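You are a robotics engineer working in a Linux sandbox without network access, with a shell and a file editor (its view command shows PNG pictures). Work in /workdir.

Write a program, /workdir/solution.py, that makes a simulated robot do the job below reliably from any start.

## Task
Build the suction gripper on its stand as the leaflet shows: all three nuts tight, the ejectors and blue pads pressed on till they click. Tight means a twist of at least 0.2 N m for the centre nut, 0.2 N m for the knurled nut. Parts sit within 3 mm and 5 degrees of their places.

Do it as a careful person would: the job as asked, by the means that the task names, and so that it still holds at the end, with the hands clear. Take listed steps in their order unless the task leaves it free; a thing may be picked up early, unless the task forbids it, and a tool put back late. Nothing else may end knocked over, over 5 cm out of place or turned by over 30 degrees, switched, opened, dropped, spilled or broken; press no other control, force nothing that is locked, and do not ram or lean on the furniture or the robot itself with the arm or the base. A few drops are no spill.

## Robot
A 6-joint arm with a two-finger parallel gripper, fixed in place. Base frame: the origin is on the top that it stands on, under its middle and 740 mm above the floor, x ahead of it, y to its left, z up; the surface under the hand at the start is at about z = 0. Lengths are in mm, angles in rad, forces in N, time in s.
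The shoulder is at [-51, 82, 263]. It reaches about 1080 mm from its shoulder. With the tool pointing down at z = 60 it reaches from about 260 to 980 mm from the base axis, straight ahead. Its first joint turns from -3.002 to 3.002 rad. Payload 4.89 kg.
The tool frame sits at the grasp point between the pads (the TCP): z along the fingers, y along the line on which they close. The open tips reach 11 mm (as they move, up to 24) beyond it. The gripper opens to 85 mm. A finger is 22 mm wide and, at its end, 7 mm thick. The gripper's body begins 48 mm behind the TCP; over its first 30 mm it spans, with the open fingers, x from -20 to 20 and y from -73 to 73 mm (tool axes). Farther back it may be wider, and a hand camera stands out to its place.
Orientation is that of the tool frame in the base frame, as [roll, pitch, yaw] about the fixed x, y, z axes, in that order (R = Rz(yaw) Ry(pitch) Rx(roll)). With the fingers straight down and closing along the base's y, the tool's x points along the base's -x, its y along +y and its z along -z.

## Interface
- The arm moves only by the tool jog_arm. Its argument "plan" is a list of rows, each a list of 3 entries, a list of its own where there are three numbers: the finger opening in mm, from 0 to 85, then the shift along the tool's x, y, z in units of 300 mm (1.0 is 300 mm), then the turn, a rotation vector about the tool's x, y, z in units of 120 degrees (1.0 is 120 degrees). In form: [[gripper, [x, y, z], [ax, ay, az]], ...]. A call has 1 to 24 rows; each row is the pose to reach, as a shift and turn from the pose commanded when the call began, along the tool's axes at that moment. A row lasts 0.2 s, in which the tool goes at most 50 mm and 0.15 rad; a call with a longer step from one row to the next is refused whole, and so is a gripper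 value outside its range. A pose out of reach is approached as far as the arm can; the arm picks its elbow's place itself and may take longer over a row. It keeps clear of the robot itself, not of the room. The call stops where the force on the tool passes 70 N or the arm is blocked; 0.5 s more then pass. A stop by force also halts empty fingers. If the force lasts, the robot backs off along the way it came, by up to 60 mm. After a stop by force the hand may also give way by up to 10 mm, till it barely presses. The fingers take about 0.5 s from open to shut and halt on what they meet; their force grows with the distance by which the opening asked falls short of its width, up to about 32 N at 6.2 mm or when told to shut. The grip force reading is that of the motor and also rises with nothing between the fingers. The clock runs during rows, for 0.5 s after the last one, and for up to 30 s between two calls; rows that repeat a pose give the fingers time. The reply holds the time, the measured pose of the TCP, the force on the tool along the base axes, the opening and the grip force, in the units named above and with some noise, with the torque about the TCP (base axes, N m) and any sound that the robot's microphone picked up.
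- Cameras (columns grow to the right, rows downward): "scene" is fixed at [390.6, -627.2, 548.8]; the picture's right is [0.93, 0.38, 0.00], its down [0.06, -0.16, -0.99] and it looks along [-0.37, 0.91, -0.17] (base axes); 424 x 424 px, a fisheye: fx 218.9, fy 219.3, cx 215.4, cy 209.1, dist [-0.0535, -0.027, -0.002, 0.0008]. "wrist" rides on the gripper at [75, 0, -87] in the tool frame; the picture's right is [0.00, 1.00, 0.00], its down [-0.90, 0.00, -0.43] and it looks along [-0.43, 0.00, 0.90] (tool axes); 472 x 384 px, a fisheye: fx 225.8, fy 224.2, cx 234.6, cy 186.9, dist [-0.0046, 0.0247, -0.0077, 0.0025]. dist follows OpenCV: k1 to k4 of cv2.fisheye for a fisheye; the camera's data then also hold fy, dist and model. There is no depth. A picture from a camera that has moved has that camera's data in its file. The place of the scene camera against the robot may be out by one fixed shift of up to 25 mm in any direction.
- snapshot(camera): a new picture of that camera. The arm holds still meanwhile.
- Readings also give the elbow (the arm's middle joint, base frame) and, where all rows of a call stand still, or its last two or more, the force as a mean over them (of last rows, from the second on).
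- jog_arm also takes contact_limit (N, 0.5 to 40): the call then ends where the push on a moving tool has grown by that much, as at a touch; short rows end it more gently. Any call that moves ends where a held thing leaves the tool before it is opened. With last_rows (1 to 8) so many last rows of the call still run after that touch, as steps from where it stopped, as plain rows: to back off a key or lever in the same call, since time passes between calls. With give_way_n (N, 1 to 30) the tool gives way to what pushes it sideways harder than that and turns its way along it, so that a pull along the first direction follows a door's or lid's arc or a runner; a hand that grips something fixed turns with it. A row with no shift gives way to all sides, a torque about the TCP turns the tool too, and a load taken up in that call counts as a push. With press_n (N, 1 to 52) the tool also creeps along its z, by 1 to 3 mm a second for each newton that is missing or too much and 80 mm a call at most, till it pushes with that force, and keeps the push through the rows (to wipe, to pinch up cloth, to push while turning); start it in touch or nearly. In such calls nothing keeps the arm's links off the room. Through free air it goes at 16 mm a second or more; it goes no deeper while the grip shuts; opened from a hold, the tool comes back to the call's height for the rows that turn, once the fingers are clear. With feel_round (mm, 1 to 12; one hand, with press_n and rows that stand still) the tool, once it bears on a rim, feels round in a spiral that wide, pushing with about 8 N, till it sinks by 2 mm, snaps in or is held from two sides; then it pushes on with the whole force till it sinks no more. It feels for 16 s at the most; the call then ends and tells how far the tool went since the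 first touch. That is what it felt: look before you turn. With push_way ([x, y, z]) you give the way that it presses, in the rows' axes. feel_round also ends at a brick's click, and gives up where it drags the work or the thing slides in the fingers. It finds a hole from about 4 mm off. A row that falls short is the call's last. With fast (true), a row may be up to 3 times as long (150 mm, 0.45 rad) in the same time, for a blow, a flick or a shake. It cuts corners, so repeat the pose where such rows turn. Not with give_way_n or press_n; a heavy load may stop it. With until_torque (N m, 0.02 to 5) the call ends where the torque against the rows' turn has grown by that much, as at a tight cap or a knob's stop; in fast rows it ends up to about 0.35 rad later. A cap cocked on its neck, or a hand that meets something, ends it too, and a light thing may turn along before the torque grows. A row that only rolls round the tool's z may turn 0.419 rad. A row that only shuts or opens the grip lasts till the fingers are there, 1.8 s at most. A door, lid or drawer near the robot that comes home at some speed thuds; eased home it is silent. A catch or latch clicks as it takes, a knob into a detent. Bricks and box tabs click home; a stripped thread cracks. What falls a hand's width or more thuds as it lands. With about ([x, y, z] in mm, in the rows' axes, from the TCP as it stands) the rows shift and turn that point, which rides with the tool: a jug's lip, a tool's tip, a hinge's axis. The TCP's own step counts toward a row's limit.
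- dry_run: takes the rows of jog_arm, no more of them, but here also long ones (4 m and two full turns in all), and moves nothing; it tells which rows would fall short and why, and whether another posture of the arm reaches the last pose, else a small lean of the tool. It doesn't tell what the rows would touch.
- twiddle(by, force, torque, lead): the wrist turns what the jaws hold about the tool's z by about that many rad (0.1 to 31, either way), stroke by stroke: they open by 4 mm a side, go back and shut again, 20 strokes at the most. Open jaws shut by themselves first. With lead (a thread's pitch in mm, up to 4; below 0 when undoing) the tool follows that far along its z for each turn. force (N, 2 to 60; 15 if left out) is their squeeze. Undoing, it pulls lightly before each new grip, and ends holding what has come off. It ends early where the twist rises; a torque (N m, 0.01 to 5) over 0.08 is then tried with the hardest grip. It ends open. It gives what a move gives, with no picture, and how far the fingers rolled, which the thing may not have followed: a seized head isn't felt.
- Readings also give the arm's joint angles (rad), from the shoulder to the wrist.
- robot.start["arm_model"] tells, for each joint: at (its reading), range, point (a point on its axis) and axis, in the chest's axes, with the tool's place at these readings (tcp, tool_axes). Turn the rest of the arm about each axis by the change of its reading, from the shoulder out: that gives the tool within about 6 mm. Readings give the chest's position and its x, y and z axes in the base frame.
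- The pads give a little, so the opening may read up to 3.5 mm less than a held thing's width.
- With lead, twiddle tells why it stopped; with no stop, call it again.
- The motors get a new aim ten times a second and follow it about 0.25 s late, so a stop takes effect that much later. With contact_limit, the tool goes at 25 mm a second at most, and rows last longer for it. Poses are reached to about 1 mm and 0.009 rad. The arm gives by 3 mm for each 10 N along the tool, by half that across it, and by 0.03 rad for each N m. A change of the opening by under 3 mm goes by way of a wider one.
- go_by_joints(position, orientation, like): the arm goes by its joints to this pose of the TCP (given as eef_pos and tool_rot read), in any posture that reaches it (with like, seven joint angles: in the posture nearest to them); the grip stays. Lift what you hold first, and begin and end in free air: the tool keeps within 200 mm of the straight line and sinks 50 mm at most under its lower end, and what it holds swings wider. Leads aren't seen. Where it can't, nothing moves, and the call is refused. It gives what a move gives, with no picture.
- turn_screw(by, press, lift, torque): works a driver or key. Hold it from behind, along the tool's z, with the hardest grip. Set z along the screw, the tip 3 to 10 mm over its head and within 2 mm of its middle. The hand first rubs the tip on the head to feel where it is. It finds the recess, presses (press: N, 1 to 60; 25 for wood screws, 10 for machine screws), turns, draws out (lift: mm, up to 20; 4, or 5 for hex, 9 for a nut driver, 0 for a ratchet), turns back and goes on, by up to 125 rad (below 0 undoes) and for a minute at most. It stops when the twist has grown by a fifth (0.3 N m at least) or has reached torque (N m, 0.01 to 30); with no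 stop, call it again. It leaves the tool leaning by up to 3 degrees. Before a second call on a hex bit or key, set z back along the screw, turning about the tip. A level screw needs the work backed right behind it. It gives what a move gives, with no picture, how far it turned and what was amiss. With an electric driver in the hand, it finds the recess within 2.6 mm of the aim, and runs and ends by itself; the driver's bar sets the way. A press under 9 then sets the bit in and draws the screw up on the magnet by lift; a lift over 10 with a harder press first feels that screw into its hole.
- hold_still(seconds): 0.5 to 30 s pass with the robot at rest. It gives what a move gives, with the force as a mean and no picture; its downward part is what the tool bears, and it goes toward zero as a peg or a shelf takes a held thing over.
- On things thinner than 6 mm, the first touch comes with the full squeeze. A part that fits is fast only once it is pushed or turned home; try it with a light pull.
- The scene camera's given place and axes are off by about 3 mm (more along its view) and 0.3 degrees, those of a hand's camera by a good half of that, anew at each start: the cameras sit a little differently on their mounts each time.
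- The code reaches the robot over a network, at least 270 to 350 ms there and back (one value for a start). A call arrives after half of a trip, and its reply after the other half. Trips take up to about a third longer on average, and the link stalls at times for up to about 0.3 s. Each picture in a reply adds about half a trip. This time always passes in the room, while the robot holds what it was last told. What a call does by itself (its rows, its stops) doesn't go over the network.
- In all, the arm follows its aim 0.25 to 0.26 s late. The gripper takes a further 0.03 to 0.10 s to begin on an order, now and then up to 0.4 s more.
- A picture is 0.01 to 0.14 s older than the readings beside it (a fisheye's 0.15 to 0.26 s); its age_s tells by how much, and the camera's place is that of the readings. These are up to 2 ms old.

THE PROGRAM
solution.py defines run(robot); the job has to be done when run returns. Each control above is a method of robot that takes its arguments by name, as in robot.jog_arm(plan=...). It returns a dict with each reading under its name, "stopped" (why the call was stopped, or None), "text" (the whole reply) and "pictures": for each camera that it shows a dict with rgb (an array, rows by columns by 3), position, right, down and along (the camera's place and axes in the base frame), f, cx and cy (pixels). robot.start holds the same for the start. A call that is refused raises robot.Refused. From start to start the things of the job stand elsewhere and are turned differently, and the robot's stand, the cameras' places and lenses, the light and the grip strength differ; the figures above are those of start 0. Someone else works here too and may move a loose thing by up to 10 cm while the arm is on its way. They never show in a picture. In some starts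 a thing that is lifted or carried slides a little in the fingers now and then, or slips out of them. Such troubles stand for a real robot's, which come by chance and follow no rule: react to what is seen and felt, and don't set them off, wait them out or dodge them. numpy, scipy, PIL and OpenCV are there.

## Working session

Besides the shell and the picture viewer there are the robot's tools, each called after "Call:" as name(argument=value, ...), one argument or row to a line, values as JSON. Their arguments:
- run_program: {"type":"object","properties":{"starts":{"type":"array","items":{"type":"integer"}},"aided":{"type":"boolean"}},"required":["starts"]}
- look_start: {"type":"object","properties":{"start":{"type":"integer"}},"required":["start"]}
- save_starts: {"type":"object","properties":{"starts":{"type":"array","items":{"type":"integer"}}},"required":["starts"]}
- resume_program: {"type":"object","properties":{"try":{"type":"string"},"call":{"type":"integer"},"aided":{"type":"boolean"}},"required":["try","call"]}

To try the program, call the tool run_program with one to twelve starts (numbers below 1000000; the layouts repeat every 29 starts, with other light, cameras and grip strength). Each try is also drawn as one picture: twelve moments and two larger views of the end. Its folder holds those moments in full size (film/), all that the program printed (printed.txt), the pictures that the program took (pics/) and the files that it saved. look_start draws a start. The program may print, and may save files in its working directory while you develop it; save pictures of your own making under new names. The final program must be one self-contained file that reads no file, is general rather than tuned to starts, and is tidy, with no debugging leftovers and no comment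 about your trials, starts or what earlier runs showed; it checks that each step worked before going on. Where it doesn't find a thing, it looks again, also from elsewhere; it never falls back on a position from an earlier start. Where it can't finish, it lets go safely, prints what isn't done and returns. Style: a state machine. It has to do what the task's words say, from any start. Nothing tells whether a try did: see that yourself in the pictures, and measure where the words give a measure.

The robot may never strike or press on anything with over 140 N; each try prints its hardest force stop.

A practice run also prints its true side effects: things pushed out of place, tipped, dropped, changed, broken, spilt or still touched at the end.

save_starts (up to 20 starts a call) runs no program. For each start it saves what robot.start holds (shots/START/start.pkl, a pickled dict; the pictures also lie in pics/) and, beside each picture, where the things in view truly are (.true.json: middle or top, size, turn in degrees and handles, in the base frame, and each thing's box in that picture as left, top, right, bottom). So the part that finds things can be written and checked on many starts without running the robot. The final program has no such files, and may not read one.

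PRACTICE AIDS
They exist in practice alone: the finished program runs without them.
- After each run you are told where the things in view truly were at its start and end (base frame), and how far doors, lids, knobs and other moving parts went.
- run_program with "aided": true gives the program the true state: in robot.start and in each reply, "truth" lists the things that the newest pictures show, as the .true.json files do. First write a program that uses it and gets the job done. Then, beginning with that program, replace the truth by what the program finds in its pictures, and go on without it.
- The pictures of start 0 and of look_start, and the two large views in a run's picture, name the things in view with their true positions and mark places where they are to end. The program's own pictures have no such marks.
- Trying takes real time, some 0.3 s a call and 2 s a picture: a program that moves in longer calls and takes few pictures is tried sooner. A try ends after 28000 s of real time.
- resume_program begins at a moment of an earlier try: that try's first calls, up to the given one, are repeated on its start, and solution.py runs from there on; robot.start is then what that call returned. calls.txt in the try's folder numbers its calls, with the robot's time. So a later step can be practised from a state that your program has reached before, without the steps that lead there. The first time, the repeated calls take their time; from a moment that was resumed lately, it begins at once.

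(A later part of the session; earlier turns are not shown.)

Call:
run_program(
  starts=[1455,1456,1457,1458,1459,1460,1461,1462,1463,1464,1465,1466],
)

```text
start 1455: the program ran to its end; ended at 1390 s after 519 calls; force stops 0; side effects: none; picture: runs/039_start1455/film.png
truly, at the start (base frame, mm): flange adapter middle [444.0, -41.0, 10.0], turned -47.0 degrees; cross beam middle [676.0, 209.0, 23.0], turned 24.0 degrees; pad plate middle [343.0, -82.0, 29.0], turned 165.0 degrees; pad plate middle [355.0, -256.0, 21.0], turned -49.0 degrees; centre nut middle [490.0, 103.0, 7.0], turned -107.0 degrees; knurled nut middle [546.0, 30.0, 7.0], turned 24.0 degrees; knurled nut middle [602.0, 138.0, 7.0], turned -98.0 degrees; vacuum ejector middle [922.0, 357.0, 18.0], turned -138.0 degrees; vacuum ejector middle [601.0, 374.0, 18.0], turned 63.0 degrees; suction pad middle [874.0, 323.0, 10.0], turned 69.0 degrees; suction pad middle [890.0, 435.0, 10.0], turned 168.0 degrees; suction pad middle [585.0, 484.0, 10.0], turned 54.0 degrees; suction pad middle [660.0, 343.0, 10.0], turned 128.0 degrees; suction pad middle [693.0, 616.0, 10.0], turned 9.0 degrees; suction pad middle [806.0, 158.0, 10.0], turned -67.0 degrees; suction pad middle [1009.0, 450.0, 10.0], turned 172.0 degrees
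truly, at the end (base frame, mm): flange adapter middle [549.0, 229.0, 60.0], turned 45.0 degrees; cross beam middle [548.0, 229.0, 87.0], turned 45.0 degrees; pad plate middle [461.0, 143.0, 103.0], turned -135.0 degrees; pad plate middle [635.0, 315.0, 103.0], turned 45.0 degrees; centre nut middle [549.0, 229.0, 89.0], turned 100.0 degrees; knurled nut middle [462.0, 143.0, 97.0], turned 28.0 degrees; knurled nut middle [635.0, 315.0, 97.0], turned -101.0 degrees; vacuum ejector middle [503.0, 184.0, 100.0], turned -136.0 degrees; vacuum ejector middle [594.0, 274.0, 100.0], turned 44.0 degrees; suction pad middle [659.0, 267.0, 126.0], turned 67.0 degrees; suction pad middle [683.0, 291.0, 126.0], turned 88.0 degrees; suction pad middle [437.0, 191.0, 126.0], turned 52.0 degrees; suction pad middle [485.0, 95.0, 126.0], turned 94.0 degrees; suction pad middle [611.0, 363.0, 126.0], turned 10.0 degrees; suction pad middle [509.0, 119.0, 126.0], turned -39.0 degrees; suction pad middle [587.0, 339.0, 126.0], turned -124.0 degrees
   86.6 s  found 16 of 17 parts
  117.8 s  pick: the pad isn't where it was
  152.9 s  put the pad aside
  177.9 s  put the pad aside
  206.8 s  put the ejector aside
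  231.3 s  put the ejector aside
  262.8 s  put the pad aside
  302.8 s  the flange adapter is on
  335.9 s  the cross beam is on
  562.3 s  the centre nut is on
  593.2 s  the pad plate is on
  632.1 s  the pad plate is on
  855.7 s  the knurled nut is on
 1073.1 s  the knurled nut is on
 1107.8 s  the ejector is on
 1140.7 s  the ejector is on
 1174.3 s  the pad is on
 1204.8 s  the pad is on
 1237.3 s  the pad is on
 1266.5 s  the pad is on
 1297.9 s  the pad is on
 1328.3 s  the pad is on
 1355.7 s  the pad is on
 1385.5 s  the pad is on
the gripper is built

start 1456: the program ran to its end; ended at 1910 s after 734 calls; force stops 0; side effects: none; picture: runs/039_start1456/film.png
truly, at the start (base frame, mm): flange adapter middle [419.0, 54.0, 10.0], turned 130.0 degrees; cross beam middle [597.0, 110.0, 33.0], turned 45.0 degrees; pad plate middle [323.0, -110.0, 33.0], turned 66.0 degrees; pad plate middle [319.0, 120.0, 23.0], turned 51.0 degrees; centre nut middle [230.0, -148.0, 7.0], turned -147.0 degrees; knurled nut middle [437.0, -36.0, 7.0], turned -110.0 degrees; vacuum ejector middle [789.0, 632.0, 18.0], turned 83.0 degrees; vacuum ejector middle [729.0, 255.0, 18.0], turned 38.0 degrees; suction pad middle [840.0, 447.0, 10.0], turned 148.0 degrees; suction pad middle [703.0, 319.0, 10.0], turned 167.0 degrees; suction pad middle [598.0, 310.0, 10.0], turned 49.0 degrees; suction pad middle [541.0, 355.0, 10.0], turned -140.0 degrees; suction pad middle [724.0, 450.0, 18.0], turned 45.0 degrees; suction pad middle [808.0, 373.0, 10.0], turned 143.0 degrees; suction pad middle [769.0, 326.0, 10.0], turned 50.0 degrees; suction pad middle [482.0, 356.0, 10.0], turned 108.0 degrees
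truly, at the end (base frame, mm): flange adapter middle [477.0, 230.0, 60.0], turned -135.0 degrees; cross beam middle [477.0, 230.0, 87.0], turned 45.0 degrees; pad plate middle [563.0, 316.0, 103.0], turned 46.0 degrees; pad plate middle [390.0, 144.0, 103.0], turned 45.0 degrees; centre nut middle [477.0, 230.0, 89.0], turned -78.0 degrees; knurled nut middle [563.0, 316.0, 97.0], turned 141.0 degrees; knurled nut middle [390.0, 144.0, 97.0], turned -98.0 degrees; vacuum ejector middle [522.0, 275.0, 100.0], turned 45.0 degrees; vacuum ejector middle [432.0, 185.0, 100.0], turned 45.0 degrees; suction pad middle [538.0, 364.0, 126.0], turned 150.0 degrees; suction pad middle [438.0, 120.0, 126.0], turned 137.0 degrees; suction pad middle [366.0, 192.0, 126.0], turned 49.0 degrees; suction pad middle [342.0, 168.0, 127.0], turned -139.0 degrees; suction pad middle [515.0, 339.0, 126.0], turned 46.0 degrees; suction pad middle [611.0, 293.0, 126.0], turned 146.0 degrees; suction pad middle [588.0, 268.0, 126.0], turned 52.0 degrees
   85.2 s  found 16 of 17 parts
  216.1 s  put the pad plate aside
  259.1 s  put the pad aside
  283.0 s  put the pad aside
  306.8 s  put the pad aside
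  332.2 s  put the ejector aside
  371.5 s  the flange adapter is on
  479.1 s  the cross beam is on
  528.5 s  put the centre nut aside
  752.8 s  the centre nut is on
  861.7 s  the pad plate is on
 1017.3 s  put the pad plate aside
 1068.8 s  the pad plate is on
 1298.0 s  the knurled nut is on
 1332.0 s  put the knurled nut aside
 1564.6 s  the knurled nut is on
 1596.6 s  the ejector is on
 1632.0 s  the ejector is on
 1675.1 s  the pad is on
 1708.5 s  the pad is on
 1744.2 s  the pad is on
 1779.8 s  the pad is on
 1812.2 s  the pad is on
 1843.9 s  the pad is on
 1873.0 s  the pad is on
 1905.4 s  the pad is on
the gripper is built

start 1457: the program ran to its end; ended at 1761 s after 700 calls; force stops 0; side effects: none; picture: runs/039_start1457/film.png
truly, at the start (base frame, mm): flange adapter middle [353.0, 175.0, 10.0], turned 53.0 degrees; cross beam middle [634.0, 74.0, 33.0], turned 45.0 degrees; pad plate middle [455.0, -153.0, 21.0], turned -31.0 degrees; pad plate middle [496.0, 116.0, 33.0], turned 75.0 degrees; centre nut middle [438.0, -2.0, 7.0], turned -113.0 degrees; knurled nut middle [453.0, 85.0, 7.0], turned -101.0 degrees; knurled nut middle [395.0, 50.0, 7.0], turned -93.0 degrees; vacuum ejector middle [567.0, 355.0, 18.0], turned -50.0 degrees; vacuum ejector middle [766.0, 325.0, 18.0], turned -4.0 degrees; suction pad middle [572.0, 219.0, 20.0], turned 164.0 degrees; suction pad middle [511.0, 283.0, 10.0], turned -119.0 degrees; suction pad middle [631.0, 263.0, 10.0], turned -33.0 degrees; leaflet middle [263.0, 329.0, 132.0], turned 37.0 degrees
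truly, at the end (base frame, mm): flange adapter middle [513.0, 194.0, 60.0], turned 45.0 degrees; cross beam middle [513.0, 194.0, 87.0], turned 45.0 degrees; pad plate middle [426.0, 108.0, 103.0], turned 45.0 degrees; pad plate middle [599.0, 281.0, 103.0], turned 45.0 degrees; centre nut middle [513.0, 194.0, 89.0], turned -111.0 degrees; knurled nut middle [599.0, 280.0, 97.0], turned -141.0 degrees; knurled nut middle [427.0, 108.0, 97.0], turned 179.0 degrees; vacuum ejector middle [468.0, 149.0, 100.0], turned -134.0 degrees; vacuum ejector middle [558.0, 239.0, 100.0], turned 46.0 degrees; suction pad middle [450.0, 60.0, 126.0], turned -169.0 degrees; suction pad middle [551.0, 305.0, 126.0], turned -141.0 degrees; suction pad middle [647.0, 257.0, 126.0], turned 4.0 degrees; suction pad middle [623.0, 233.0, 126.0], turned 164.0 degrees; suction pad middle [474.0, 84.0, 126.0], turned -60.0 degrees; suction pad middle [575.0, 329.0, 126.0], turned 84.0 degrees; suction pad middle [378.0, 132.0, 126.0], turned -62.0 degrees
   82.1 s  found 17 of 17 parts
  123.4 s  put the pad plate aside
  149.2 s  put the pad aside
  175.7 s  put the pad aside
  199.8 s  put the pad aside
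  227.5 s  put the pad aside
  247.1 s  put_aside: the ejector slipped out of the fingers
  397.7 s  put the knurled nut aside
  416.0 s  put_on: the flange adapter slipped out of the fingers
  429.2 s  fasten: the flange adapter isn't in its seat
  471.7 s  the flange adapter is on
  578.5 s  the cross beam is on
  796.3 s  the centre nut is on
  829.5 s  the pad plate is on
  881.8 s  put the ejector aside
  923.1 s  the pad plate is on
 1150.2 s  the knurled nut is on
 1392.0 s  the knurled nut is on
 1427.2 s  put the ejector aside
 1459.3 s  the ejector is on
 1494.2 s  the ejector is on
 1527.8 s  the pad is on
 1561.4 s  the pad is on
 1593.0 s  the pad is on
 1629.1 s  the pad is on
 1661.1 s  the pad is on
 1692.6 s  the pad is on
 1727.9 s  the pad is on
 1756.9 s  the pad is on
the gripper is built

start 1458: the program ran to its end; ended at 1417 s after 578 calls; force stops 0; side effects: none; picture: runs/039_start1458/film.png
truly, at the start (base frame, mm): flange adapter middle [406.0, 279.0, 10.0], turned -57.0 degrees; cross beam middle [336.0, 491.0, 26.0], turned 69.0 degrees; pad plate middle [371.0, 115.0, 21.0], turned 125.0 degrees; pad plate middle [217.0, 243.0, 29.0], turned -65.0 degrees; centre nut middle [221.0, 321.0, 7.0], turned 44.0 degrees; knurled nut middle [293.0, 169.0, 7.0], turned 1.0 degrees; knurled nut middle [350.0, 28.0, 7.0], turned -115.0 degrees; vacuum ejector middle [97.0, 520.0, 18.0], turned 14.0 degrees; vacuum ejector middle [226.0, 571.0, 18.0], turned 180.0 degrees; suction pad middle [300.0, 670.0, 10.0], turned 180.0 degrees; suction pad middle [348.0, 714.0, 10.0], turned -44.0 degrees; suction pad middle [171.0, 830.0, 18.0], turned 5.0 degrees; suction pad middle [291.0, 715.0, 10.0], turned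 -136.0 degrees; suction pad middle [228.0, 506.0, 20.0], turned -97.0 degrees; suction pad middle [442.0, 691.0, 10.0], turned -127.0 degrees; suction pad middle [117.0, 689.0, 10.0], turned -100.0 degrees
truly, at the end (base frame, mm): flange adapter middle [225.0, 450.0, 60.0], turned -90.0 degrees; cross beam middle [225.0, 449.0, 87.0], turned 90.0 degrees; pad plate middle [371.0, 115.0, 21.0], turned 125.0 degrees; pad plate middle [10.0, 740.0, 21.0], turned 90.0 degrees; centre nut middle [73.0, 506.0, 7.0], turned 63.0 degrees; knurled nut middle [293.0, 169.0, 7.0], turned 1.0 degrees; knurled nut middle [350.0, 28.0, 7.0], turned -115.0 degrees; vacuum ejector middle [102.0, 522.0, 18.0], turned 19.0 degrees; vacuum ejector middle [109.0, 601.0, 18.0], turned -129.0 degrees; suction pad middle [288.0, 795.0, 10.0], turned 58.0 degrees; suction pad middle [300.0, 670.0, 10.0], turned 180.0 degrees; suction pad middle [348.0, 714.0, 10.0], turned -44.0 degrees; suction pad middle [171.0, 830.0, 18.0], turned 5.0 degrees; suction pad middle [291.0, 715.0, 10.0], turned -136.0 degrees; suction pad middle [442.0, 691.0, 10.0], turned -127.0 degrees; suction pad middle [117.0, 689.0, 10.0], turned -100.0 degrees
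   77.5 s  found 17 of 17 parts
  121.8 s  put the pad plate aside
  149.6 s  put the pad aside
  175.2 s  put the ejector aside
  195.7 s  put_aside: the centre nut slipped out of the fingers
  239.0 s  the flange adapter is on
  261.1 s  put_aside: the cross beam slipped out of the fingers
  306.3 s  the cross beam is on
  337.5 s  put_aside: the centre nut slipped out of the fingers
  822.2 s  drag_clear: the centre nut can't be grasped
  910.5 s  dragged the centre nut toward the open
  938.0 s  drag_clear: the centre nut can't be grasped
  963.2 s  drag_clear: the centre nut can't be grasped
  988.6 s  drag_clear: the centre nut can't be grasped
 1014.8 s  drag_clear: the centre nut can't be grasped
 1041.1 s  drag_clear: the centre nut can't be grasped
 1067.4 s  drag_clear: the centre nut can't be grasped
 1094.0 s  drag_clear: the centre nut can't be grasped
 1119.7 s  drag_clear: the centre nut can't be grasped
 1145.8 s  drag_clear: the centre nut can't be grasped
 1172.1 s  drag_clear: the centre nut can't be grasped
 1198.4 s  drag_clear: the centre nut can't be grasped
 1224.4 s  drag_clear: the centre nut can't be grasped
 1251.0 s  drag_clear: the centre nut can't be grasped
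 1276.6 s  drag_clear: the centre nut can't be grasped
 1302.5 s  drag_clear: the centre nut can't be grasped
 1328.3 s  drag_clear: the centre nut can't be grasped
 1354.5 s  drag_clear: the centre nut can't be grasped
 1380.0 s  drag_clear: the centre nut can't be grasped
 1406.5 s  drag_clear: the centre nut can't be grasped
not done: centre nut, pad plate, pad plate, knurled nut, knurled nut, ejector, ejector, pad, pad, pad, pad, pad, pad, pad, pad

start 1459: the program ran to its end; ended at 1577 s after 517 calls; force stops 0; side effects: none; picture: runs/039_start1459/film.png
truly, at the start (base frame, mm): flange adapter middle [487.0, 32.0, 10.0], turned 141.0 degrees; cross beam middle [669.0, 109.0, 33.0], turned 45.0 degrees; pad plate middle [412.0, -41.0, 23.0], turned 98.0 degrees; pad plate middle [485.0, 160.0, 28.0], turned 153.0 degrees; centre nut middle [540.0, 105.0, 7.0], turned -141.0 degrees; knurled nut middle [298.0, -220.0, 7.0], turned -42.0 degrees; knurled nut middle [435.0, 179.0, 7.0], turned -60.0 degrees; vacuum ejector middle [659.0, 11.0, 18.0], turned -12.0 degrees; vacuum ejector middle [900.0, 373.0, 18.0], turned -170.0 degrees; suction pad middle [552.0, 498.0, 10.0], turned 53.0 degrees; suction pad middle [674.0, 259.0, 10.0], turned 80.0 degrees; suction pad middle [616.0, 389.0, 10.0], turned 88.0 degrees; suction pad middle [594.0, 437.0, 10.0], turned 156.0 degrees; suction pad middle [754.0, 286.0, 10.0], turned -164.0 degrees; suction pad middle [749.0, 423.0, 18.0], turned -34.0 degrees; suction pad middle [589.0, 248.0, 20.0], turned -149.0 degrees
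truly, at the end (base frame, mm): flange adapter middle [548.0, 229.0, 60.0], turned -135.0 degrees; cross beam middle [548.0, 229.0, 87.0], turned 45.0 degrees; pad plate middle [461.0, 143.0, 103.0], turned 45.0 degrees; pad plate middle [634.0, 315.0, 103.0], turned 45.0 degrees; centre nut middle [549.0, 229.0, 89.0], turned -168.0 degrees; knurled nut middle [635.0, 315.0, 97.0], turned 25.0 degrees; knurled nut middle [462.0, 143.0, 97.0], turned -57.0 degrees; vacuum ejector middle [503.0, 184.0, 100.0], turned 46.0 degrees; vacuum ejector middle [594.0, 274.0, 100.0], turned -135.0 degrees; suction pad middle [586.0, 339.0, 126.0], turned 22.0 degrees; suction pad middle [413.0, 167.0, 126.0], turned 82.0 degrees; suction pad middle [510.0, 119.0, 126.0], turned 87.0 degrees; suction pad middle [437.0, 191.0, 126.0], turned 124.0 degrees; suction pad middle [659.0, 267.0, 126.0], turned 166.0 degrees; suction pad middle [682.0, 291.0, 126.0], turned -31.0 degrees; suction pad middle [486.0, 95.0, 126.0], turned -148.0 degrees
   84.6 s  found 17 of 17 parts
  131.1 s  put the pad plate aside
  156.7 s  put the pad aside
  181.8 s  put the pad aside
  213.7 s  put the pad aside
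  239.5 s  put the knurled nut aside
  272.3 s  the flange adapter is on
  302.4 s  the cross beam is on
  531.2 s  the centre nut is on
  567.5 s  the pad plate is on
  594.9 s  the pad plate is on
  827.5 s  the knurled nut is on
 1267.5 s  the knurled nut is on
 1299.1 s  the ejector is on
 1333.0 s  the ejector is on
 1365.3 s  the pad is on
 1392.9 s  the pad is on
 1422.4 s  the pad is on
 1453.7 s  the pad is on
 1482.9 s  the pad is on
 1513.9 s  the pad is on
 1540.9 s  the pad is on
 1572.1 s  the pad is on
the gripper is built

start 1460: the program ran to its end; ended at 1321 s after 506 calls; force stops 0; side effects: none; picture: runs/039_start1460/film.png
truly, at the start (base frame, mm): flange adapter middle [401.0, 191.0, 10.0], turned 29.0 degrees; cross beam middle [669.0, 109.0, 33.0], turned 45.0 degrees; pad plate middle [433.0, -156.0, 29.0], turned 173.0 degrees; pad plate middle [477.0, 60.0, 21.0], turned -10.0 degrees; centre nut middle [373.0, -171.0, 7.0], turned 125.0 degrees; knurled nut middle [237.0, -107.0, 7.0], turned -123.0 degrees; knurled nut middle [428.0, -92.0, 8.0], turned 71.0 degrees; vacuum ejector middle [520.0, 334.0, 18.0], turned -85.0 degrees; vacuum ejector middle [669.0, 334.0, 18.0], turned 39.0 degrees; suction pad middle [720.0, 580.0, 10.0], turned 155.0 degrees; suction pad middle [859.0, 326.0, 10.0], turned 119.0 degrees; suction pad middle [807.0, 281.0, 10.0], turned -32.0 degrees; suction pad middle [599.0, 457.0, 10.0], turned -85.0 degrees; suction pad middle [724.0, 447.0, 18.0], turned 58.0 degrees; suction pad middle [657.0, 206.0, 10.0], turned 95.0 degrees; leaflet middle [429.0, 485.0, 132.0], turned 48.0 degrees
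truly, at the end (base frame, mm): flange adapter middle [548.0, 229.0, 60.0], turned 45.0 degrees; cross beam middle [548.0, 229.0, 87.0], turned 45.0 degrees; pad plate middle [634.0, 315.0, 103.0], turned -135.0 degrees; pad plate middle [462.0, 143.0, 103.0], turned 45.0 degrees; centre nut middle [549.0, 229.0, 89.0], turned 128.0 degrees; knurled nut middle [635.0, 315.0, 97.0], turned -60.0 degrees; knurled nut middle [462.0, 143.0, 97.0], turned 75.0 degrees; vacuum ejector middle [594.0, 274.0, 100.0], turned -135.0 degrees; vacuum ejector middle [503.0, 184.0, 100.0], turned 46.0 degrees; suction pad middle [610.0, 363.0, 126.0], turned 155.0 degrees; suction pad middle [413.0, 167.0, 126.0], turned 137.0 degrees; suction pad middle [682.0, 291.0, 126.0], turned 119.0 degrees; suction pad middle [510.0, 119.0, 126.0], turned 39.0 degrees; suction pad middle [658.0, 267.0, 126.0], turned -32.0 degrees; suction pad middle [437.0, 191.0, 126.0], turned -76.0 degrees; suction pad middle [586.0, 339.0, 126.0], turned 58.0 degrees
   80.7 s  found 16 of 17 parts
  129.8 s  put the pad plate aside
  164.2 s  put the pad aside
  188.6 s  put the ejector aside
  217.6 s  the flange adapter is on
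  245.8 s  the cross beam is on
  472.0 s  the centre nut is on
  499.3 s  the pad plate is on
  530.5 s  the pad plate is on
  752.7 s  the knurled nut is on
  778.0 s  put the knurled nut aside
  995.1 s  the knurled nut is on
 1022.8 s  the ejector is on
 1051.5 s  the ejector is on
 1084.7 s  the pad is on
 1115.6 s  the pad is on
 1142.8 s  the pad is on
 1175.8 s  put the pad aside
 1201.3 s  the pad is on
 1235.2 s  the pad is on
 1261.5 s  the pad is on
 1289.0 s  the pad is on
 1316.8 s  the pad is on
the gripper is built

start 1461: the program ran to its end; ended at 1430 s after 527 calls; force stops 0; side effects: none; picture: runs/039_start1461/film.png
truly, at the start (base frame, mm): flange adapter middle [457.0, 274.0, 10.0], turned 60.0 degrees; cross beam middle [358.0, 489.0, 22.0], turned 95.0 degrees; pad plate middle [402.0, 221.0, 21.0], turned -155.0 degrees; pad plate middle [430.0, 88.0, 21.0], turned 70.0 degrees; centre nut middle [202.0, 381.0, 7.0], turned 144.0 degrees; knurled nut middle [264.0, 384.0, 7.0], turned -27.0 degrees; knurled nut middle [329.0, 337.0, 7.0], turned 98.0 degrees; vacuum ejector middle [120.0, 928.0, 18.0], turned 65.0 degrees; vacuum ejector middle [470.0, 679.0, 18.0], turned -123.0 degrees; suction pad middle [155.0, 725.0, 10.0], turned 49.0 degrees; suction pad middle [294.0, 629.0, 9.0], turned -108.0 degrees; suction pad middle [418.0, 750.0, 10.0], turned 146.0 degrees; suction pad middle [248.0, 619.0, 10.0], turned -66.0 degrees; suction pad middle [426.0, 697.0, 10.0], turned -97.0 degrees; leaflet middle [-53.0, 503.0, 133.0], turned 74.0 degrees
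truly, at the end (base frame, mm): flange adapter middle [275.0, 500.0, 60.0], turned 90.0 degrees; cross beam middle [275.0, 499.0, 87.0], turned 90.0 degrees; pad plate middle [275.0, 377.0, 103.0], turned -89.0 degrees; pad plate middle [274.0, 622.0, 103.0], turned 90.0 degrees; centre nut middle [275.0, 500.0, 89.0], turned 147.0 degrees; knurled nut middle [275.0, 377.0, 97.0], turned -51.0 degrees; knurled nut middle [274.0, 621.0, 97.0], turned 104.0 degrees; vacuum ejector middle [275.0, 563.0, 100.0], turned 90.0 degrees; vacuum ejector middle [275.0, 435.0, 100.0], turned -89.0 degrees; suction pad middle [326.0, 395.0, 126.0], turned -26.0 degrees; suction pad middle [224.0, 393.0, 126.0], turned 51.0 degrees; suction pad middle [224.0, 359.0, 126.0], turned -127.0 degrees; suction pad middle [325.0, 638.0, 126.0], turned 145.0 degrees; suction pad middle [326.0, 361.0, 126.0], turned -99.0 degrees; suction pad middle [325.0, 604.0, 126.0], turned 174.0 degrees; suction pad middle [223.0, 605.0, 126.0], turned -98.0 degrees
   82.9 s  found 16 of 17 parts
  133.7 s  put the pad aside
  157.4 s  put the pad aside
  185.8 s  put the pad aside
  213.8 s  put the ejector aside
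  242.7 s  put the knurled nut aside
  268.6 s  put the knurled nut aside
  300.5 s  the flange adapter is on
  334.4 s  the cross beam is on
  563.2 s  the centre nut is on
  597.1 s  the pad plate is on
  629.7 s  the pad plate is on
  859.8 s  the knurled nut is on
 1085.1 s  the knurled nut is on
 1129.5 s  the ejector is on
 1178.8 s  the ejector is on
 1213.2 s  the pad is on
 1246.7 s  the pad is on
 1280.1 s  the pad is on
 1311.5 s  the pad is on
 1340.7 s  the pad is on
 1371.2 s  the pad is on
 1398.6 s  the pad is on
 1425.6 s  the pad is on
the gripper is built

start 1462: the program ran to its end; ended at 1416 s after 539 calls; force stops 0; side effects: none; picture: runs/039_start1462/film.png
truly, at the start (base frame, mm): flange adapter middle [306.0, -184.0, 10.0], turned 20.0 degrees; cross beam middle [668.0, 110.0, 33.0], turned 45.0 degrees; pad plate middle [387.0, 192.0, 21.0], turned 134.0 degrees; pad plate middle [448.0, 24.0, 23.0], turned 122.0 degrees; centre nut middle [638.0, 176.0, 7.0], turned 64.0 degrees; knurled nut middle [433.0, 143.0, 7.0], turned -72.0 degrees; knurled nut middle [433.0, -104.0, 7.0], turned -33.0 degrees; vacuum ejector middle [824.0, 349.0, 18.0], turned 79.0 degrees; vacuum ejector middle [902.0, 407.0, 18.0], turned 70.0 degrees; suction pad middle [536.0, 92.0, 10.0], turned -149.0 degrees; suction pad middle [907.0, 479.0, 10.0], turned -163.0 degrees; suction pad middle [894.0, 321.0, 10.0], turned -71.0 degrees; suction pad middle [782.0, 315.0, 10.0], turned 146.0 degrees; suction pad middle [477.0, 310.0, 10.0], turned 114.0 degrees; suction pad middle [566.0, 378.0, 10.0], turned 119.0 degrees; suction pad middle [658.0, 289.0, 10.0], turned -118.0 degrees
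truly, at the end (base frame, mm): flange adapter middle [548.0, 230.0, 60.0], turned 45.0 degrees; cross beam middle [548.0, 230.0, 87.0], turned 45.0 degrees; pad plate middle [634.0, 316.0, 103.0], turned 45.0 degrees; pad plate middle [461.0, 143.0, 103.0], turned 45.0 degrees; centre nut middle [548.0, 230.0, 89.0], turned 36.0 degrees; knurled nut middle [462.0, 143.0, 97.0], turned -93.0 degrees; knurled nut middle [634.0, 316.0, 97.0], turned 1.0 degrees; vacuum ejector middle [503.0, 184.0, 100.0], turned 46.0 degrees; vacuum ejector middle [593.0, 275.0, 100.0], turned 46.0 degrees; suction pad middle [485.0, 95.0, 126.0], turned -149.0 degrees; suction pad middle [586.0, 340.0, 126.0], turned -162.0 degrees; suction pad middle [610.0, 364.0, 126.0], turned -70.0 degrees; suction pad middle [658.0, 268.0, 126.0], turned 114.0 degrees; suction pad middle [437.0, 191.0, 126.0], turned 116.0 degrees; suction pad middle [682.0, 292.0, 126.0], turned 163.0 degrees; suction pad middle [413.0, 167.0, 126.0], turned 88.0 degrees
   76.2 s  found 15 of 17 parts
  129.1 s  put the pad plate aside
  166.0 s  put the pad aside
  192.4 s  put the pad aside
  217.5 s  put the pad aside
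  243.7 s  put the pad aside
  272.3 s  put the ejector aside
  302.4 s  put the knurled nut aside
  334.9 s  the flange adapter is on
  367.9 s  the cross beam is on
  570.9 s  the centre nut is on
  605.1 s  the pad plate is on
  634.8 s  the pad plate is on
  856.2 s  the knurled nut is on
 1093.1 s  the knurled nut is on
 1137.5 s  the ejector is on
 1171.5 s  the ejector is on
 1205.1 s  the pad is on
 1235.0 s  the pad is on
 1265.0 s  the pad is on
 1291.0 s  the pad is on
 1321.1 s  the pad is on
 1350.1 s  the pad is on
 1380.2 s  the pad is on
 1411.1 s  the pad is on
the gripper is built

start 1463: the program ran to its end; ended at 1466 s after 546 calls; force stops 0; side effects: none; picture: runs/039_start1463/film.png
truly, at the start (base frame, mm): flange adapter middle [428.0, -84.0, 10.0], turned 131.0 degrees; cross beam middle [561.0, 128.0, 31.0], turned 131.0 degrees; pad plate middle [351.0, -252.0, 21.0], turned 116.0 degrees; pad plate middle [326.0, 136.0, 28.0], turned -58.0 degrees; centre nut middle [328.0, -154.0, 7.0], turned -80.0 degrees; knurled nut middle [175.0, 54.0, 7.0], turned 40.0 degrees; knurled nut middle [544.0, -32.0, 7.0], turned 149.0 degrees; vacuum ejector middle [912.0, 323.0, 18.0], turned 55.0 degrees; suction pad middle [448.0, 277.0, 10.0], turned 70.0 degrees; suction pad middle [861.0, 301.0, 10.0], turned 177.0 degrees; suction pad middle [912.0, 615.0, 10.0], turned -75.0 degrees; suction pad middle [564.0, 357.0, 10.0], turned 72.0 degrees; suction pad middle [658.0, 325.0, 10.0], turned -76.0 degrees; suction pad middle [860.0, 578.0, 10.0], turned 5.0 degrees; suction pad middle [665.0, 511.0, 10.0], turned 90.0 degrees; leaflet middle [337.0, 452.0, 132.0], turned 36.0 degrees
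truly, at the end (base frame, mm): flange adapter middle [549.0, 229.0, 60.0], turned -135.0 degrees; cross beam middle [548.0, 229.0, 87.0], turned -135.0 degrees; pad plate middle [634.0, 316.0, 103.0], turned 45.0 degrees; pad plate middle [462.0, 143.0, 103.0], turned -135.0 degrees; centre nut middle [549.0, 229.0, 89.0], turned -55.0 degrees; knurled nut middle [634.0, 316.0, 97.0], turned 85.0 degrees; knurled nut middle [462.0, 143.0, 97.0], turned 148.0 degrees; vacuum ejector middle [593.0, 274.0, 100.0], turned -135.0 degrees; vacuum ejector middle [503.0, 184.0, 100.0], turned 45.0 degrees; suction pad middle [486.0, 95.0, 126.0], turned 39.0 degrees; suction pad middle [682.0, 292.0, 126.0], turned 178.0 degrees; suction pad middle [510.0, 119.0, 126.0], turned 114.0 degrees; suction pad middle [658.0, 268.0, 126.0], turned -44.0 degrees; suction pad middle [414.0, 167.0, 126.0], turned 73.0 degrees; suction pad middle [438.0, 191.0, 126.0], turned -105.0 degrees; suction pad middle [586.0, 340.0, 126.0], turned 9.0 degrees
   83.5 s  found 17 of 17 parts
  124.5 s  put the pad plate aside
  170.4 s  put the pad aside
  201.0 s  put the pad aside
  226.3 s  put the pad aside
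  249.3 s  put the pad aside
  291.5 s  the flange adapter is on
  330.5 s  the cross beam is on
  564.3 s  the centre nut is on
  598.6 s  the pad plate is on
  640.5 s  the pad plate is on
  865.5 s  the knurled nut is on
  892.8 s  put the knurled nut aside
  911.6 s  put_on: the knurled nut slipped out of the fingers
 1151.3 s  the knurled nut is on
 1185.4 s  the ejector is on
 1217.5 s  the ejector is on
 1249.9 s  the pad is on
 1282.8 s  the pad is on
 1313.0 s  the pad is on
 1343.4 s  the pad is on
 1375.9 s  the pad is on
 1405.4 s  the pad is on
 1434.6 s  the pad is on
 1461.7 s  the pad is on
the gripper is built

start 1464: the program ran to its end; ended at 1335 s after 497 calls; force stops 0; side effects: none; picture: runs/039_start1464/film.png
truly, at the start (base frame, mm): flange adapter middle [419.0, -82.0, 10.0], turned -45.0 degrees; cross beam middle [676.0, 159.0, 30.0], turned -158.0 degrees; pad plate middle [487.0, 50.0, 21.0], turned 65.0 degrees; pad plate middle [336.0, 134.0, 29.0], turned -89.0 degrees; centre nut middle [408.0, -172.0, 7.0], turned 30.0 degrees; knurled nut middle [367.0, -137.0, 7.0], turned -75.0 degrees; knurled nut middle [574.0, 25.0, 7.0], turned -170.0 degrees; vacuum ejector middle [532.0, 382.0, 18.0], turned -132.0 degrees; vacuum ejector middle [600.0, 439.0, 18.0], turned 26.0 degrees; suction pad middle [663.0, 455.0, 10.0], turned -33.0 degrees; suction pad middle [595.0, 353.0, 10.0], turned 125.0 degrees; suction pad middle [734.0, 568.0, 10.0], turned 177.0 degrees; suction pad middle [721.0, 519.0, 10.0], turned -57.0 degrees; suction pad middle [492.0, 284.0, 10.0], turned -56.0 degrees; suction pad middle [795.0, 334.0, 10.0], turned 157.0 degrees
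truly, at the end (base frame, mm): flange adapter middle [548.0, 230.0, 60.0], turned 45.0 degrees; cross beam middle [548.0, 230.0, 87.0], turned -135.0 degrees; pad plate middle [462.0, 143.0, 103.0], turned 45.0 degrees; pad plate middle [634.0, 316.0, 103.0], turned -135.0 degrees; centre nut middle [548.0, 230.0, 89.0], turned 64.0 degrees; knurled nut middle [634.0, 316.0, 97.0], turned -29.0 degrees; knurled nut middle [462.0, 143.0, 97.0], turned -167.0 degrees; vacuum ejector middle [503.0, 184.0, 100.0], turned -135.0 degrees; vacuum ejector middle [593.0, 275.0, 100.0], turned 46.0 degrees; suction pad middle [510.0, 119.0, 126.0], turned 60.0 degrees; suction pad middle [682.0, 293.0, 126.0], turned 154.0 degrees; suction pad middle [437.0, 191.0, 126.0], turned -63.0 degrees; suction pad middle [413.0, 167.0, 126.0], turned 123.0 degrees; suction pad middle [610.0, 364.0, 126.0], turned 177.0 degrees; suction pad middle [586.0, 340.0, 126.0], turned 2.0 degrees; suction pad middle [486.0, 95.0, 126.0], turned -25.0 degrees
   81.5 s  found 17 of 17 parts
  117.3 s  put the pad plate aside
  150.2 s  put the pad plate aside
  183.0 s  put the pad aside
  207.0 s  put the pad aside
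  246.9 s  the flange adapter is on
  277.3 s  the cross beam is on
  497.1 s  the centre nut is on
  529.0 s  the pad plate is on
  561.5 s  the pad plate is on
  783.6 s  the knurled nut is on
 1015.1 s  the knurled nut is on
 1045.7 s  the ejector is on
 1077.0 s  the ejector is on
 1106.0 s  the pad is on
 1138.7 s  the pad is on
 1173.2 s  the pad is on
 1208.8 s  the pad is on
 1238.9 s  the pad is on
 1271.7 s  the pad is on
 1299.9 s  the pad is on
 1330.9 s  the pad is on
the gripper is built

start 1465: the program ran to its end; ended at 1747 s after 680 calls; force stops 0; side effects: none; picture: runs/039_start1465/film.png
truly, at the start (base frame, mm): flange adapter middle [480.0, -22.0, 10.0], turned -159.0 degrees; cross beam middle [645.0, 113.0, 33.0], turned 39.0 degrees; pad plate middle [485.0, 146.0, 27.0], turned -50.0 degrees; pad plate middle [421.0, -131.0, 21.0], turned -51.0 degrees; centre nut middle [426.0, 54.0, 7.0], turned 11.0 degrees; knurled nut middle [405.0, 120.0, 7.0], turned -136.0 degrees; knurled nut middle [428.0, 276.0, 7.0], turned -138.0 degrees; vacuum ejector middle [607.0, 398.0, 18.0], turned -110.0 degrees; vacuum ejector middle [649.0, 600.0, 18.0], turned -177.0 degrees; suction pad middle [657.0, 254.0, 10.0], turned -3.0 degrees; suction pad middle [722.0, 309.0, 10.0], turned -108.0 degrees; suction pad middle [635.0, 298.0, 10.0], turned 48.0 degrees; suction pad middle [645.0, 359.0, 10.0], turned -12.0 degrees; suction pad middle [921.0, 488.0, 10.0], turned -84.0 degrees; suction pad middle [572.0, 262.0, 20.0], turned 25.0 degrees; suction pad middle [624.0, 464.0, 10.0], turned -171.0 degrees
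truly, at the end (base frame, mm): flange adapter middle [548.0, 229.0, 60.0], turned -135.0 degrees; cross beam middle [548.0, 229.0, 87.0], turned 45.0 degrees; pad plate middle [462.0, 143.0, 103.0], turned -135.0 degrees; pad plate middle [634.0, 315.0, 103.0], turned -135.0 degrees; centre nut middle [549.0, 229.0, 89.0], turned 10.0 degrees; knurled nut middle [462.0, 143.0, 97.0], turned -170.0 degrees; knurled nut middle [635.0, 315.0, 97.0], turned -76.0 degrees; vacuum ejector middle [503.0, 184.0, 100.0], turned -134.0 degrees; vacuum ejector middle [594.0, 274.0, 100.0], turned -135.0 degrees; suction pad middle [414.0, 167.0, 126.0], turned -2.0 degrees; suction pad middle [438.0, 191.0, 126.0], turned -138.0 degrees; suction pad middle [510.0, 119.0, 126.0], turned 80.0 degrees; suction pad middle [682.0, 291.0, 126.0], turned 0.0 degrees; suction pad middle [658.0, 267.0, 126.0], turned -116.0 degrees; suction pad middle [486.0, 95.0, 126.0], turned -90.0 degrees; suction pad middle [586.0, 339.0, 126.0], turned -169.0 degrees
   91.0 s  found 17 of 17 parts
  126.1 s  put the pad plate aside
  153.7 s  put the pad aside
  178.0 s  put the pad aside
  201.6 s  put the pad aside
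  225.2 s  put the pad aside
  249.8 s  put the pad aside
  281.4 s  put the pad aside
  320.3 s  put the ejector aside
  355.4 s  the flange adapter is on
  389.9 s  the cross beam is on
  607.5 s  the centre nut is on
  646.3 s  the pad plate is on
  671.9 s  put_on: the pad plate slipped out of the fingers
  717.1 s  dragged the pad plate toward the open
  771.4 s  the pad plate is on
  998.6 s  the knurled nut is on
 1019.1 s  put_on: the knurled nut slipped out of the fingers
 1064.6 s  put the knurled nut aside
 1095.2 s  put the knurled nut aside
 1323.2 s  the knurled nut is on
 1372.0 s  the ejector is on
 1416.7 s  the ejector is on
 1447.0 s  put the pad aside
 1454.0 s  pick: the pad isn't where it was
 1487.1 s  put the pad aside
 1520.9 s  the pad is on
 1550.7 s  the pad is on
 1581.8 s  the pad is on
 1617.0 s  the pad is on
 1647.5 s  the pad is on
 1677.5 s  the pad is on
 1709.5 s  the pad is on
 1742.6 s  the pad is on
the gripper is built

start 1466: the program ran to its end; ended at 1404 s after 534 calls; force stops 0; side effects: none; picture: runs/039_start1466/film.png
truly, at the start (base frame, mm): flange adapter middle [353.0, 301.0, 10.0], turned 111.0 degrees; cross beam middle [621.0, 147.0, 31.0], turned 25.0 degrees; pad plate middle [324.0, -160.0, 21.0], turned 74.0 degrees; pad plate middle [361.0, 114.0, 21.0], turned -106.0 degrees; centre nut middle [467.0, -68.0, 7.0], turned 114.0 degrees; knurled nut middle [379.0, -41.0, 7.0], turned 161.0 degrees; knurled nut middle [265.0, -196.0, 7.0], turned -147.0 degrees; vacuum ejector middle [520.0, 406.0, 18.0], turned -167.0 degrees; suction pad middle [444.0, 390.0, 10.0], turned 172.0 degrees; suction pad middle [715.0, 583.0, 10.0], turned 106.0 degrees; suction pad middle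 [537.0, 316.0, 10.0], turned 160.0 degrees; suction pad middle [501.0, 476.0, 10.0], turned 51.0 degrees; leaflet middle [321.0, 488.0, 133.0], turned 43.0 degrees
truly, at the end (base frame, mm): flange adapter middle [477.0, 230.0, 60.0], turned 44.0 degrees; cross beam middle [477.0, 230.0, 87.0], turned 45.0 degrees; pad plate middle [564.0, 316.0, 103.0], turned 45.0 degrees; pad plate middle [391.0, 144.0, 103.0], turned -135.0 degrees; centre nut middle [477.0, 230.0, 89.0], turned 110.0 degrees; knurled nut middle [391.0, 143.0, 97.0], turned 161.0 degrees; knurled nut middle [564.0, 316.0, 97.0], turned -106.0 degrees; vacuum ejector middle [523.0, 275.0, 100.0], turned 45.0 degrees; vacuum ejector middle [432.0, 184.0, 100.0], turned 46.0 degrees; suction pad middle [612.0, 292.0, 126.0], turned 161.0 degrees; suction pad middle [516.0, 340.0, 126.0], turned -10.0 degrees; suction pad middle [415.0, 95.0, 126.0], turned 140.0 degrees; suction pad middle [540.0, 364.0, 126.0], turned 166.0 degrees; suction pad middle [588.0, 268.0, 126.0], turned -121.0 degrees; suction pad middle [343.0, 168.0, 126.0], turned -142.0 degrees; suction pad middle [439.0, 119.0, 126.0], turned 148.0 degrees
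   86.6 s  found 17 of 17 parts
  121.7 s  put the pad plate aside
  165.6 s  put the pad aside
  190.9 s  put the pad aside
  215.9 s  put the ejector aside
  220.5 s  pick: the flange adapter isn't where it was
  262.8 s  the flange adapter is on
  290.6 s  the cross beam is on
  522.0 s  the centre nut is on
  558.8 s  the pad plate is on
  607.2 s  the pad plate is on
  838.1 s  the knurled nut is on
  870.6 s  put the knurled nut aside
 1098.0 s  the knurled nut is on
 1137.5 s  the ejector is on
 1168.3 s  the ejector is on
 1197.1 s  the pad is on
 1228.2 s  the pad is on
 1257.8 s  the pad is on
 1287.9 s  the pad is on
 1315.6 s  the pad is on
 1342.1 s  the pad is on
 1370.5 s  the pad is on
 1399.3 s  the pad is on
the gripper is built
```

```bash
cd /workdir && cp -r dev dev_039 && cp solution.py tmp/solution_039.py && cat dev/p7_grasp.py
```

```text
# -------------------------------------------------------------------- grasps

FITS = ((0.0, 6.0, 3.0), (0.5, 4.0, 1.5), (1.6, 2.5, 0.3))     # cost, gap beside the part, growth of the fingers
TRAVEL_ROOM, DRAG_BACK = 11.0, 36
REGRASP_COST, TOPPLED_COST, FLIP_COST = 3.0, 7.0, 0.7


@dataclasses.dataclass
class Grasp:
    """tool is the tool's pose in the part's frame.  A square grasp is along the part's axis.
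    After any other the part is set down, turned in one of the rests."""
    tool: np.ndarray
    width: float
    opening: float
    square: bool
    cost: float
    flipped: bool
    rests: list
    back: float = 0.0
    way_out: tuple = ()


def grasp_options(kind, T):
    """All grasps of a part that lies at T, as (cost, numbers), cheapest first."""
    options, (deep, *_, shallow) = [], kind.depths
    leeway = 22 if kind.leans else 5 * (kind.joint != "screws")
    for hold, (frame, width) in enumerate(kind.holds(T)):
        up = (T @ frame)[2, :3]
        if abs(up[1]) > (0.8 if kind.leans else 0.35):
            continue
        plumb, sideways = np.arctan2(-up[0], -up[2]), hold < len(kind.faces)
        rolls = (0, 0.2, -0.2, 0.4, -0.4) if kind.leans and sideways and tilt_of(T) < TOPPLED else (0,)
        leans = [0.0] + [wrap(plumb + 0.17 * i) for i in range(-8, 9) if abs(wrap(plumb + 0.17 * i)) > 0.08]
        for lean, roll, depth, offset in itertools.product(leans, rolls, kind.depths, kind.offsets):
            square, slant = sideways and lean == roll == 0 and abs(offset) <= leeway, abs(wrap(lean - plumb))
            cost = (REGRASP_COST * (not square) + slant + 0.6 * abs(lean) * (sideways or kind.leans) + 5 * abs(roll)
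                    + 1.8 * (deep - depth) / (deep - shallow) + 2.5 * (depth == shallow)
                    + 2 * abs(offset) / max(max(kind.offsets), 1) + 0.3 * (width > kind.faces[0][1]))
            if slant < 1.4:
                options.append((cost, hold, lean, roll, depth, offset, square))
    return sorted(options)


def headroom(tool, width):
    """How high the lowest point of the hand is over the mat."""
    wrist = (at(tool, WRIST_SPHERES[:, :3])[:, 2] - WRIST_SPHERES[:, 3]).min() - 7
    return min(wrist, at(tool, gripper_points(round(width)))[:, 2].min())


def ways_to_rest(kind, T, frame, sideways):
    """Groups of turns in which a part taken from T may be set down, each with its cost, best first.
    A flat part is let go at a slant from which it falls flat, a small one is righted a quarter
    turn at a time, and what can't be righted is moved as it lies."""
    as_it_lies, toppled = [pose(R=T[:3, :3])], tilt_of(T) > TOPPLED
    if kind.leans:
        axis = 1.05 * frame[:3, 1] if sideways else 0.7 * frame[:3, 0]
        yield 0.0, [np.eye(4)]
        yield 1.0, [pose(R=turn(s * axis)) for s in SIDES] if toppled else as_it_lies
    elif sideways:
        pitches = (0.0,) if tilt_of(T) < UPSIDE_DOWN else (PI / 2, -PI / 2)
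        yield 0.0, [spin(y=pitch) @ pose(R=(FLIP @ inverse(frame))[:3, :3]) for pitch in pitches]
    if toppled:
        yield TOPPLED_COST, as_it_lies


def resting_poses(kind, rests, width, held):
    """Of these turns, those in which the held part can be set down, as poses over the origin.
    Where the tips reach the mat first it falls the last bit, which has to be little if it is to stand."""
    poses = [shift(z=-lowest(kind, T)) @ T for T in rests]
    return [T for T in poses if headroom(T @ inverse(held), width) > (-1.7 if kind.leans or tilt_of(T) < 0.1 else -4.5)]


def failures_at(T, shunned):
    return sum(apart(S, T) < 15 and np.linalg.norm(gap(S, T)[3:]) < 0.4 for S in shunned)


class Grasper:
    """Chooses how to take a part, where to put it aside and how to hold it over its seat."""

    def __init__(self, planner, bench, hand):
        self.planner, self.bench, self.hand = planner, bench, hand

    def best(self, part, things, seat=None, shunned=(), limit=np.inf):
        """The cheapest grasp that clears the things; a square one has to suit the seat as well."""
        kind, arm, holds = part.kind, self.planner.arm, part.kind.holds(part.T)
        in_reach, best = {}, None
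        for cost, hold, lean, roll, depth, offset, square in grasp_options(kind, part.T):
            if cost >= limit:
                break
            if not in_reach.get((hold, lean, roll), True):
                continue
            frame, width = holds[hold]
            depth += width / 2 * abs(np.sin(roll))
            width = width * np.cos(roll) + 2 * kind.waist * abs(np.sin(roll))
            tool = frame @ shift(offset * kind.leans) @ spin(y=lean) @ spin(x=roll) \
                @ shift(offset * (not kind.leans), 0, depth - tip_reach(width))
            T, held = part.T @ tool, inverse(tool)
            if headroom(T, width) < 1.0:
                continue
            for extra, turns in ways_to_rest(kind, part.T, frame, hold < len(kind.faces)):
                if rests := resting_poses(kind, turns, width, held):
                    square, cost = square and not extra, cost + extra
                    break
            else:
                rests = []
            if cost >= limit or not (square or rests):
                continue
            if (hold, lean, roll) not in in_reach:
                in_reach[hold, lean, roll] = all(self.planner.free(T @ shift(z=z), np.zeros((0, 3)), things, -14)
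                                                 for z in (0, -45))
            q = arm.joints(T) if in_reach[hold, lean, roll] else None
            if q is None:
                continue
            cost += 0.06 * abs(q[5]) + 2.0 * failures_at(T, shunned)
            for cramp, space, grow in FITS:
                grasp = Grasp(tool, width, round(width + 2 * space), square, cost + cramp, arm.flipped, rests)
                if grasp.cost < limit and self.reachable(part, grasp, grow, things) \
                        and self.in_sight(part, grasp, things):
                    if square and seat is not None and self.seating(seat, width, held) is None:
                        grasp.square, grasp.cost = False, grasp.cost + REGRASP_COST
                    if (grasp.square or rests) and grasp.cost < limit:
                        best, limit = grasp, grasp.cost
                    break
        return best

    def reachable(self, part, grasp, grow, things):
        """Whether the fingers get to the part and out again with it; notes the ways in the grasp."""
        free, T = self.planner.free, part.T @ grasp.tool
        opened, closed = gripper_points(grasp.opening, grow), gripper_points(round(grasp.width), grow)
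        near = [t for t in things + [part] if apart(t.T, T) < t.shape.solid.radius + 130]
        if any(t.room(at(T, opened), cap=1.0) < 1.0 for t in near) \
                or not free(T, opened, things + [part], 1.0) or not free(T, closed, things, 1.0):
            return False
        for grasp.back in range(12, 150, 12):
            hover = T @ shift(z=-grasp.back)
            if not free(hover, opened, things + [part], 1.0):
                return False
            if grasp.back > 40 and free(hover, opened, things + [part], TRAVEL_ROOM):
                break
        load = at(inverse(grasp.tool), part.shape.skin)
        least = np.minimum([t.room(at(T, load)) for t in things], 0.5) - 0.8
        points = np.vstack([gripper_points(round(grasp.width)), load])
        for rise, way in ((0, UP), (0, -T[:3, 2]), (8, unit(-T[:3, 2] * (1, 1, 0.2)))):
            first = shift(z=rise) @ T
            for distance in (3, 7, *range(12, 170, 12)):
                last = shift(*distance * way) @ first
                if not free(last, points, things, least):
                    break
                if distance > 20 and free(last, points, things, TRAVEL_ROOM):
                    grasp.way_out = [inverse(T) @ P for P in (first, last)[rise == 0:]]
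                    return True
        return False

    def in_sight(self, part, grasp, things):
        """Whether the camera sees most of the part from where the hand sets out for it."""
        eye = (part.T @ grasp.tool @ shift(z=-grasp.back) @ self.hand.mount)[:3, 3]
        near = blockers(t for t in things if t.kind and apart(t.T, part.T) < 300)
        return hidden_share(at(part.T, part.shape.skin[::7]), eye, near) <= 0.5

    def seating(self, seat, width, held):
        """The turn of the seat's goal at which the hand can put the held part there, or None."""
        things, options = self.bench.obstacles(self.bench.loose), []
        for i in range(seat.kind.symmetry):
            goal = seat.goal @ spin(z=2 * PI * i / seat.kind.symmetry)
            q = self.planner.arm.joints(goal @ inverse(held))
            if q is not None:
                options.append((abs(q[5]), i, goal))
        for grow, least in ((3.0, 0.5), (1.0, 0.0)):
            points = np.vstack([gripper_points(round(width) + extra, grow) for extra in (0, 8)])
            for _, _, goal in sorted(options):
                if all(self.planner.free(shift(z=rise) @ goal @ inverse(held), points, things, least)
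                       for rise in (0, 20, 45, 75)):
                    return goal
        return None

    def needs_flip(self, seat):
        """Whether the seat is in reach only with the wrist flipped."""
        kind, reached = seat.kind, []
        frame, width = kind.holds(seat.goal)[0]
        tool = frame @ shift(z=kind.depths[0] - tip_reach(width))
        for flipped in (False, True):
            with self.planner.arm.posture(flipped):
                reached.append(self.seating(seat, width, inverse(tool)) is not None)
        return reached == [False, True]

    def free_spot(self, part, grasp, held, ghosts, shunned, flipped):
        """A pose on the bare mat at which the held part can be left, and taken up again in that posture."""
        bench, kind, roll = self.bench, part.kind, self.hand.reply["joint angles"][6]
        things = bench.obstacles([part])
        xs, ys = (np.arange(45 - size / 2, size / 2 - 44, 20) for size in (MAT_LENGTH, MAT_DEPTH))
        spots = at(bench.mat, np.stack([*np.meshgrid(xs, ys), np.zeros((len(ys), len(xs)))], -1).reshape(-1, 3))
        radii = self.planner.arm.radius(spots)
        spots = spots[(radii > 340) & (radii < (560 if flipped or self.planner.arm.flipped else 800))]
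        spots = spots[np.argsort(np.linalg.norm(spots - part.T[:3, 3], axis=1) - 2 * np.minimum(bench.inset(spots), 150)
                                 + 0.5 * np.linalg.norm(spots - bench.fixtures[0].T[:3, 3], axis=1))]
        above = [spots + z * UP for z in (3, 75)]
        clear = np.min([t.shape.solid.distances(at(inverse(t.T), points)).min(0)
                        for t in things[1:] + ghosts for points in above], axis=0)
        opened = gripper_points(round(grasp.width) + 12, 2.0)
        for room in (34, 22, 12):
            for spot in spots[clear > room + min(kind.half)]:
                if any(np.linalg.norm(spot - S[:3, 3]) < 50 for S in shunned):
                    continue
                options = []
                for rest, i in itertools.product(resting_poses(kind, grasp.rests, grasp.width, held), range(18)):
                    T = level(spot, yaw_of(bench.mat) + i * PI / 9) @ rest
                    q = self.planner.arm.joints(T @ inverse(held))
                    if q is not None:
                        options.append((abs(q[5] - roll) + 3 * abs(q[4] - PI / 2), len(options), T))
                for _, _, T in sorted(options):
                    lying_there, tool = Thing(kind.shape, kind.settled(T), kind), T @ inverse(held)
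                    outline = np.vstack([at(P, kind.shape.skin) for P in (T, lying_there.T)])
                    if bench.inset(outline).min() < 25 or any(t.room(outline) < room for t in things[1:] + ghosts):
                        continue
                    if not all(self.planner.free(P, opened, things[1:], 4.0) for P in
                               (tool, shift(z=40) @ tool, tool @ shift(z=-30), tool @ shift(z=-60))):
                        continue
                    with self.planner.arm.posture(flipped):
                        if self.best(lying_there, things + ghosts, limit=1.5 if tilt_of(lying_there.T) < 0.1 else 9):
                            return T
                    break
        return None

    def ways_to_the_open(self, part, things):
        """Level shifts on which the part meets nothing, those first that end clear of tall things and in easy reach."""
        skin, options = at(part.T, part.shape.skin), []
        column = middle_of(part.kind, part.T) + np.outer((25, 50, 75), UP)
        least = [min(t.room(skin), 0.5) - 1.0 for t in things]

        def openness(way):
            room = min(t.room(column + way, cap=90) for t in things if t.shape.solid.high[2] + t.T[2, 3] > 45)
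            return room - 0.5 * max(abs(self.planner.arm.radius(column[0] + way) - 570), 180)

        for i in range(12):
            for way in np.outer((1, 2, 3, 4), heading(yaw_of(seed_of(part)) + i * PI / 6)) * (18, 35)[part.kind.leans]:
                moved = skin + way
                if self.bench.inset(moved).min() < min(self.bench.inset(skin).min(), 40) \
                        or any(t.room(moved) < room for t, room in zip(things, least)):
                    break
                options.append((0.1 * np.linalg.norm(way) - openness(way), len(options), way))
        return [way for cost, _, way in sorted(options) if cost < 15 - openness(0)]

    def rough_grasps(self, part, things):
        """Poses and openings with the part anyhow between the fingers, the most upright first."""
        kind, skin, free = part.kind, at(part.T, part.shape.skin), self.planner.free
        middle, bottom = middle_of(kind, part.T), max(skin[:, 2].min(), 0)
        along = part.T[:3, int(kind.half[1] > kind.half[0])] * max(kind.half)
        places = [middle + share * along for share in ((0, 0.3, -0.3, 0.6, -0.6, 0.9, -0.9) if kind.leans else (0,))]
        turns = [spin(z=i * PI / 12) @ spin(y=lean) @ FLIP @ spin(z=j * PI / 4)
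                 for lean in (0, *np.arange(0.3, 1.3, 0.1)) for j in (0, 4, 1, 3, 5, 7)[:6 if lean else 1]
                 for i in range(24)]
        for tips, place, depth, height in itertools.product(turns, places, (4, -3), (2, 7, 13)):
            tips = pose((*(place + depth * tips[:3, 2])[:2], bottom + height + np.abs(tips[2, :2]) @ (11, 22)),
                        tips[:3, :3])
            x, y, z = at(inverse(tips), skin).T
            y = y[(np.abs(x) < 12) & (z < 0)]
            if len(y) > 7 and 10 < np.ptp(y) < 70:
                opening = round(np.ptp(y)) + 9
                T = tips @ shift(0, (y.min() + y.max()) / 2, -tip_reach(opening - 15))
                if all(free(T @ shift(z=-back), gripper_points(opening, 0.5), things + [part], 1 + back / 30)
                       for back in range(0, DRAG_BACK + 1, 12)):
                    yield T, opening

    def drag(self, part, shunned):
        """A rough grasp and a shift that drags the part into the open, as (pose, opening, shift), or None."""
        things = self.bench.obstacles([part])
        ways, best = self.ways_to_the_open(part, things), None
        grasps = (grasp for grasp in self.rough_grasps(part, things) if not failures_at(grasp[0], shunned))
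        for T, opening in itertools.islice(grasps, 60 * bool(ways)):
            for i, way in enumerate(ways):
                poses = between(T, shift(*way) @ T, 8) + [shift(*way) @ T @ shift(z=-DRAG_BACK)]
                if all(self.planner.free(P, gripper_points(opening, 0.5), things, 1.0) for P in poses[::-1]):
                    ways, best = ways[:max(i - 2, 0)], (T, opening, way)
                    break
        return best
```

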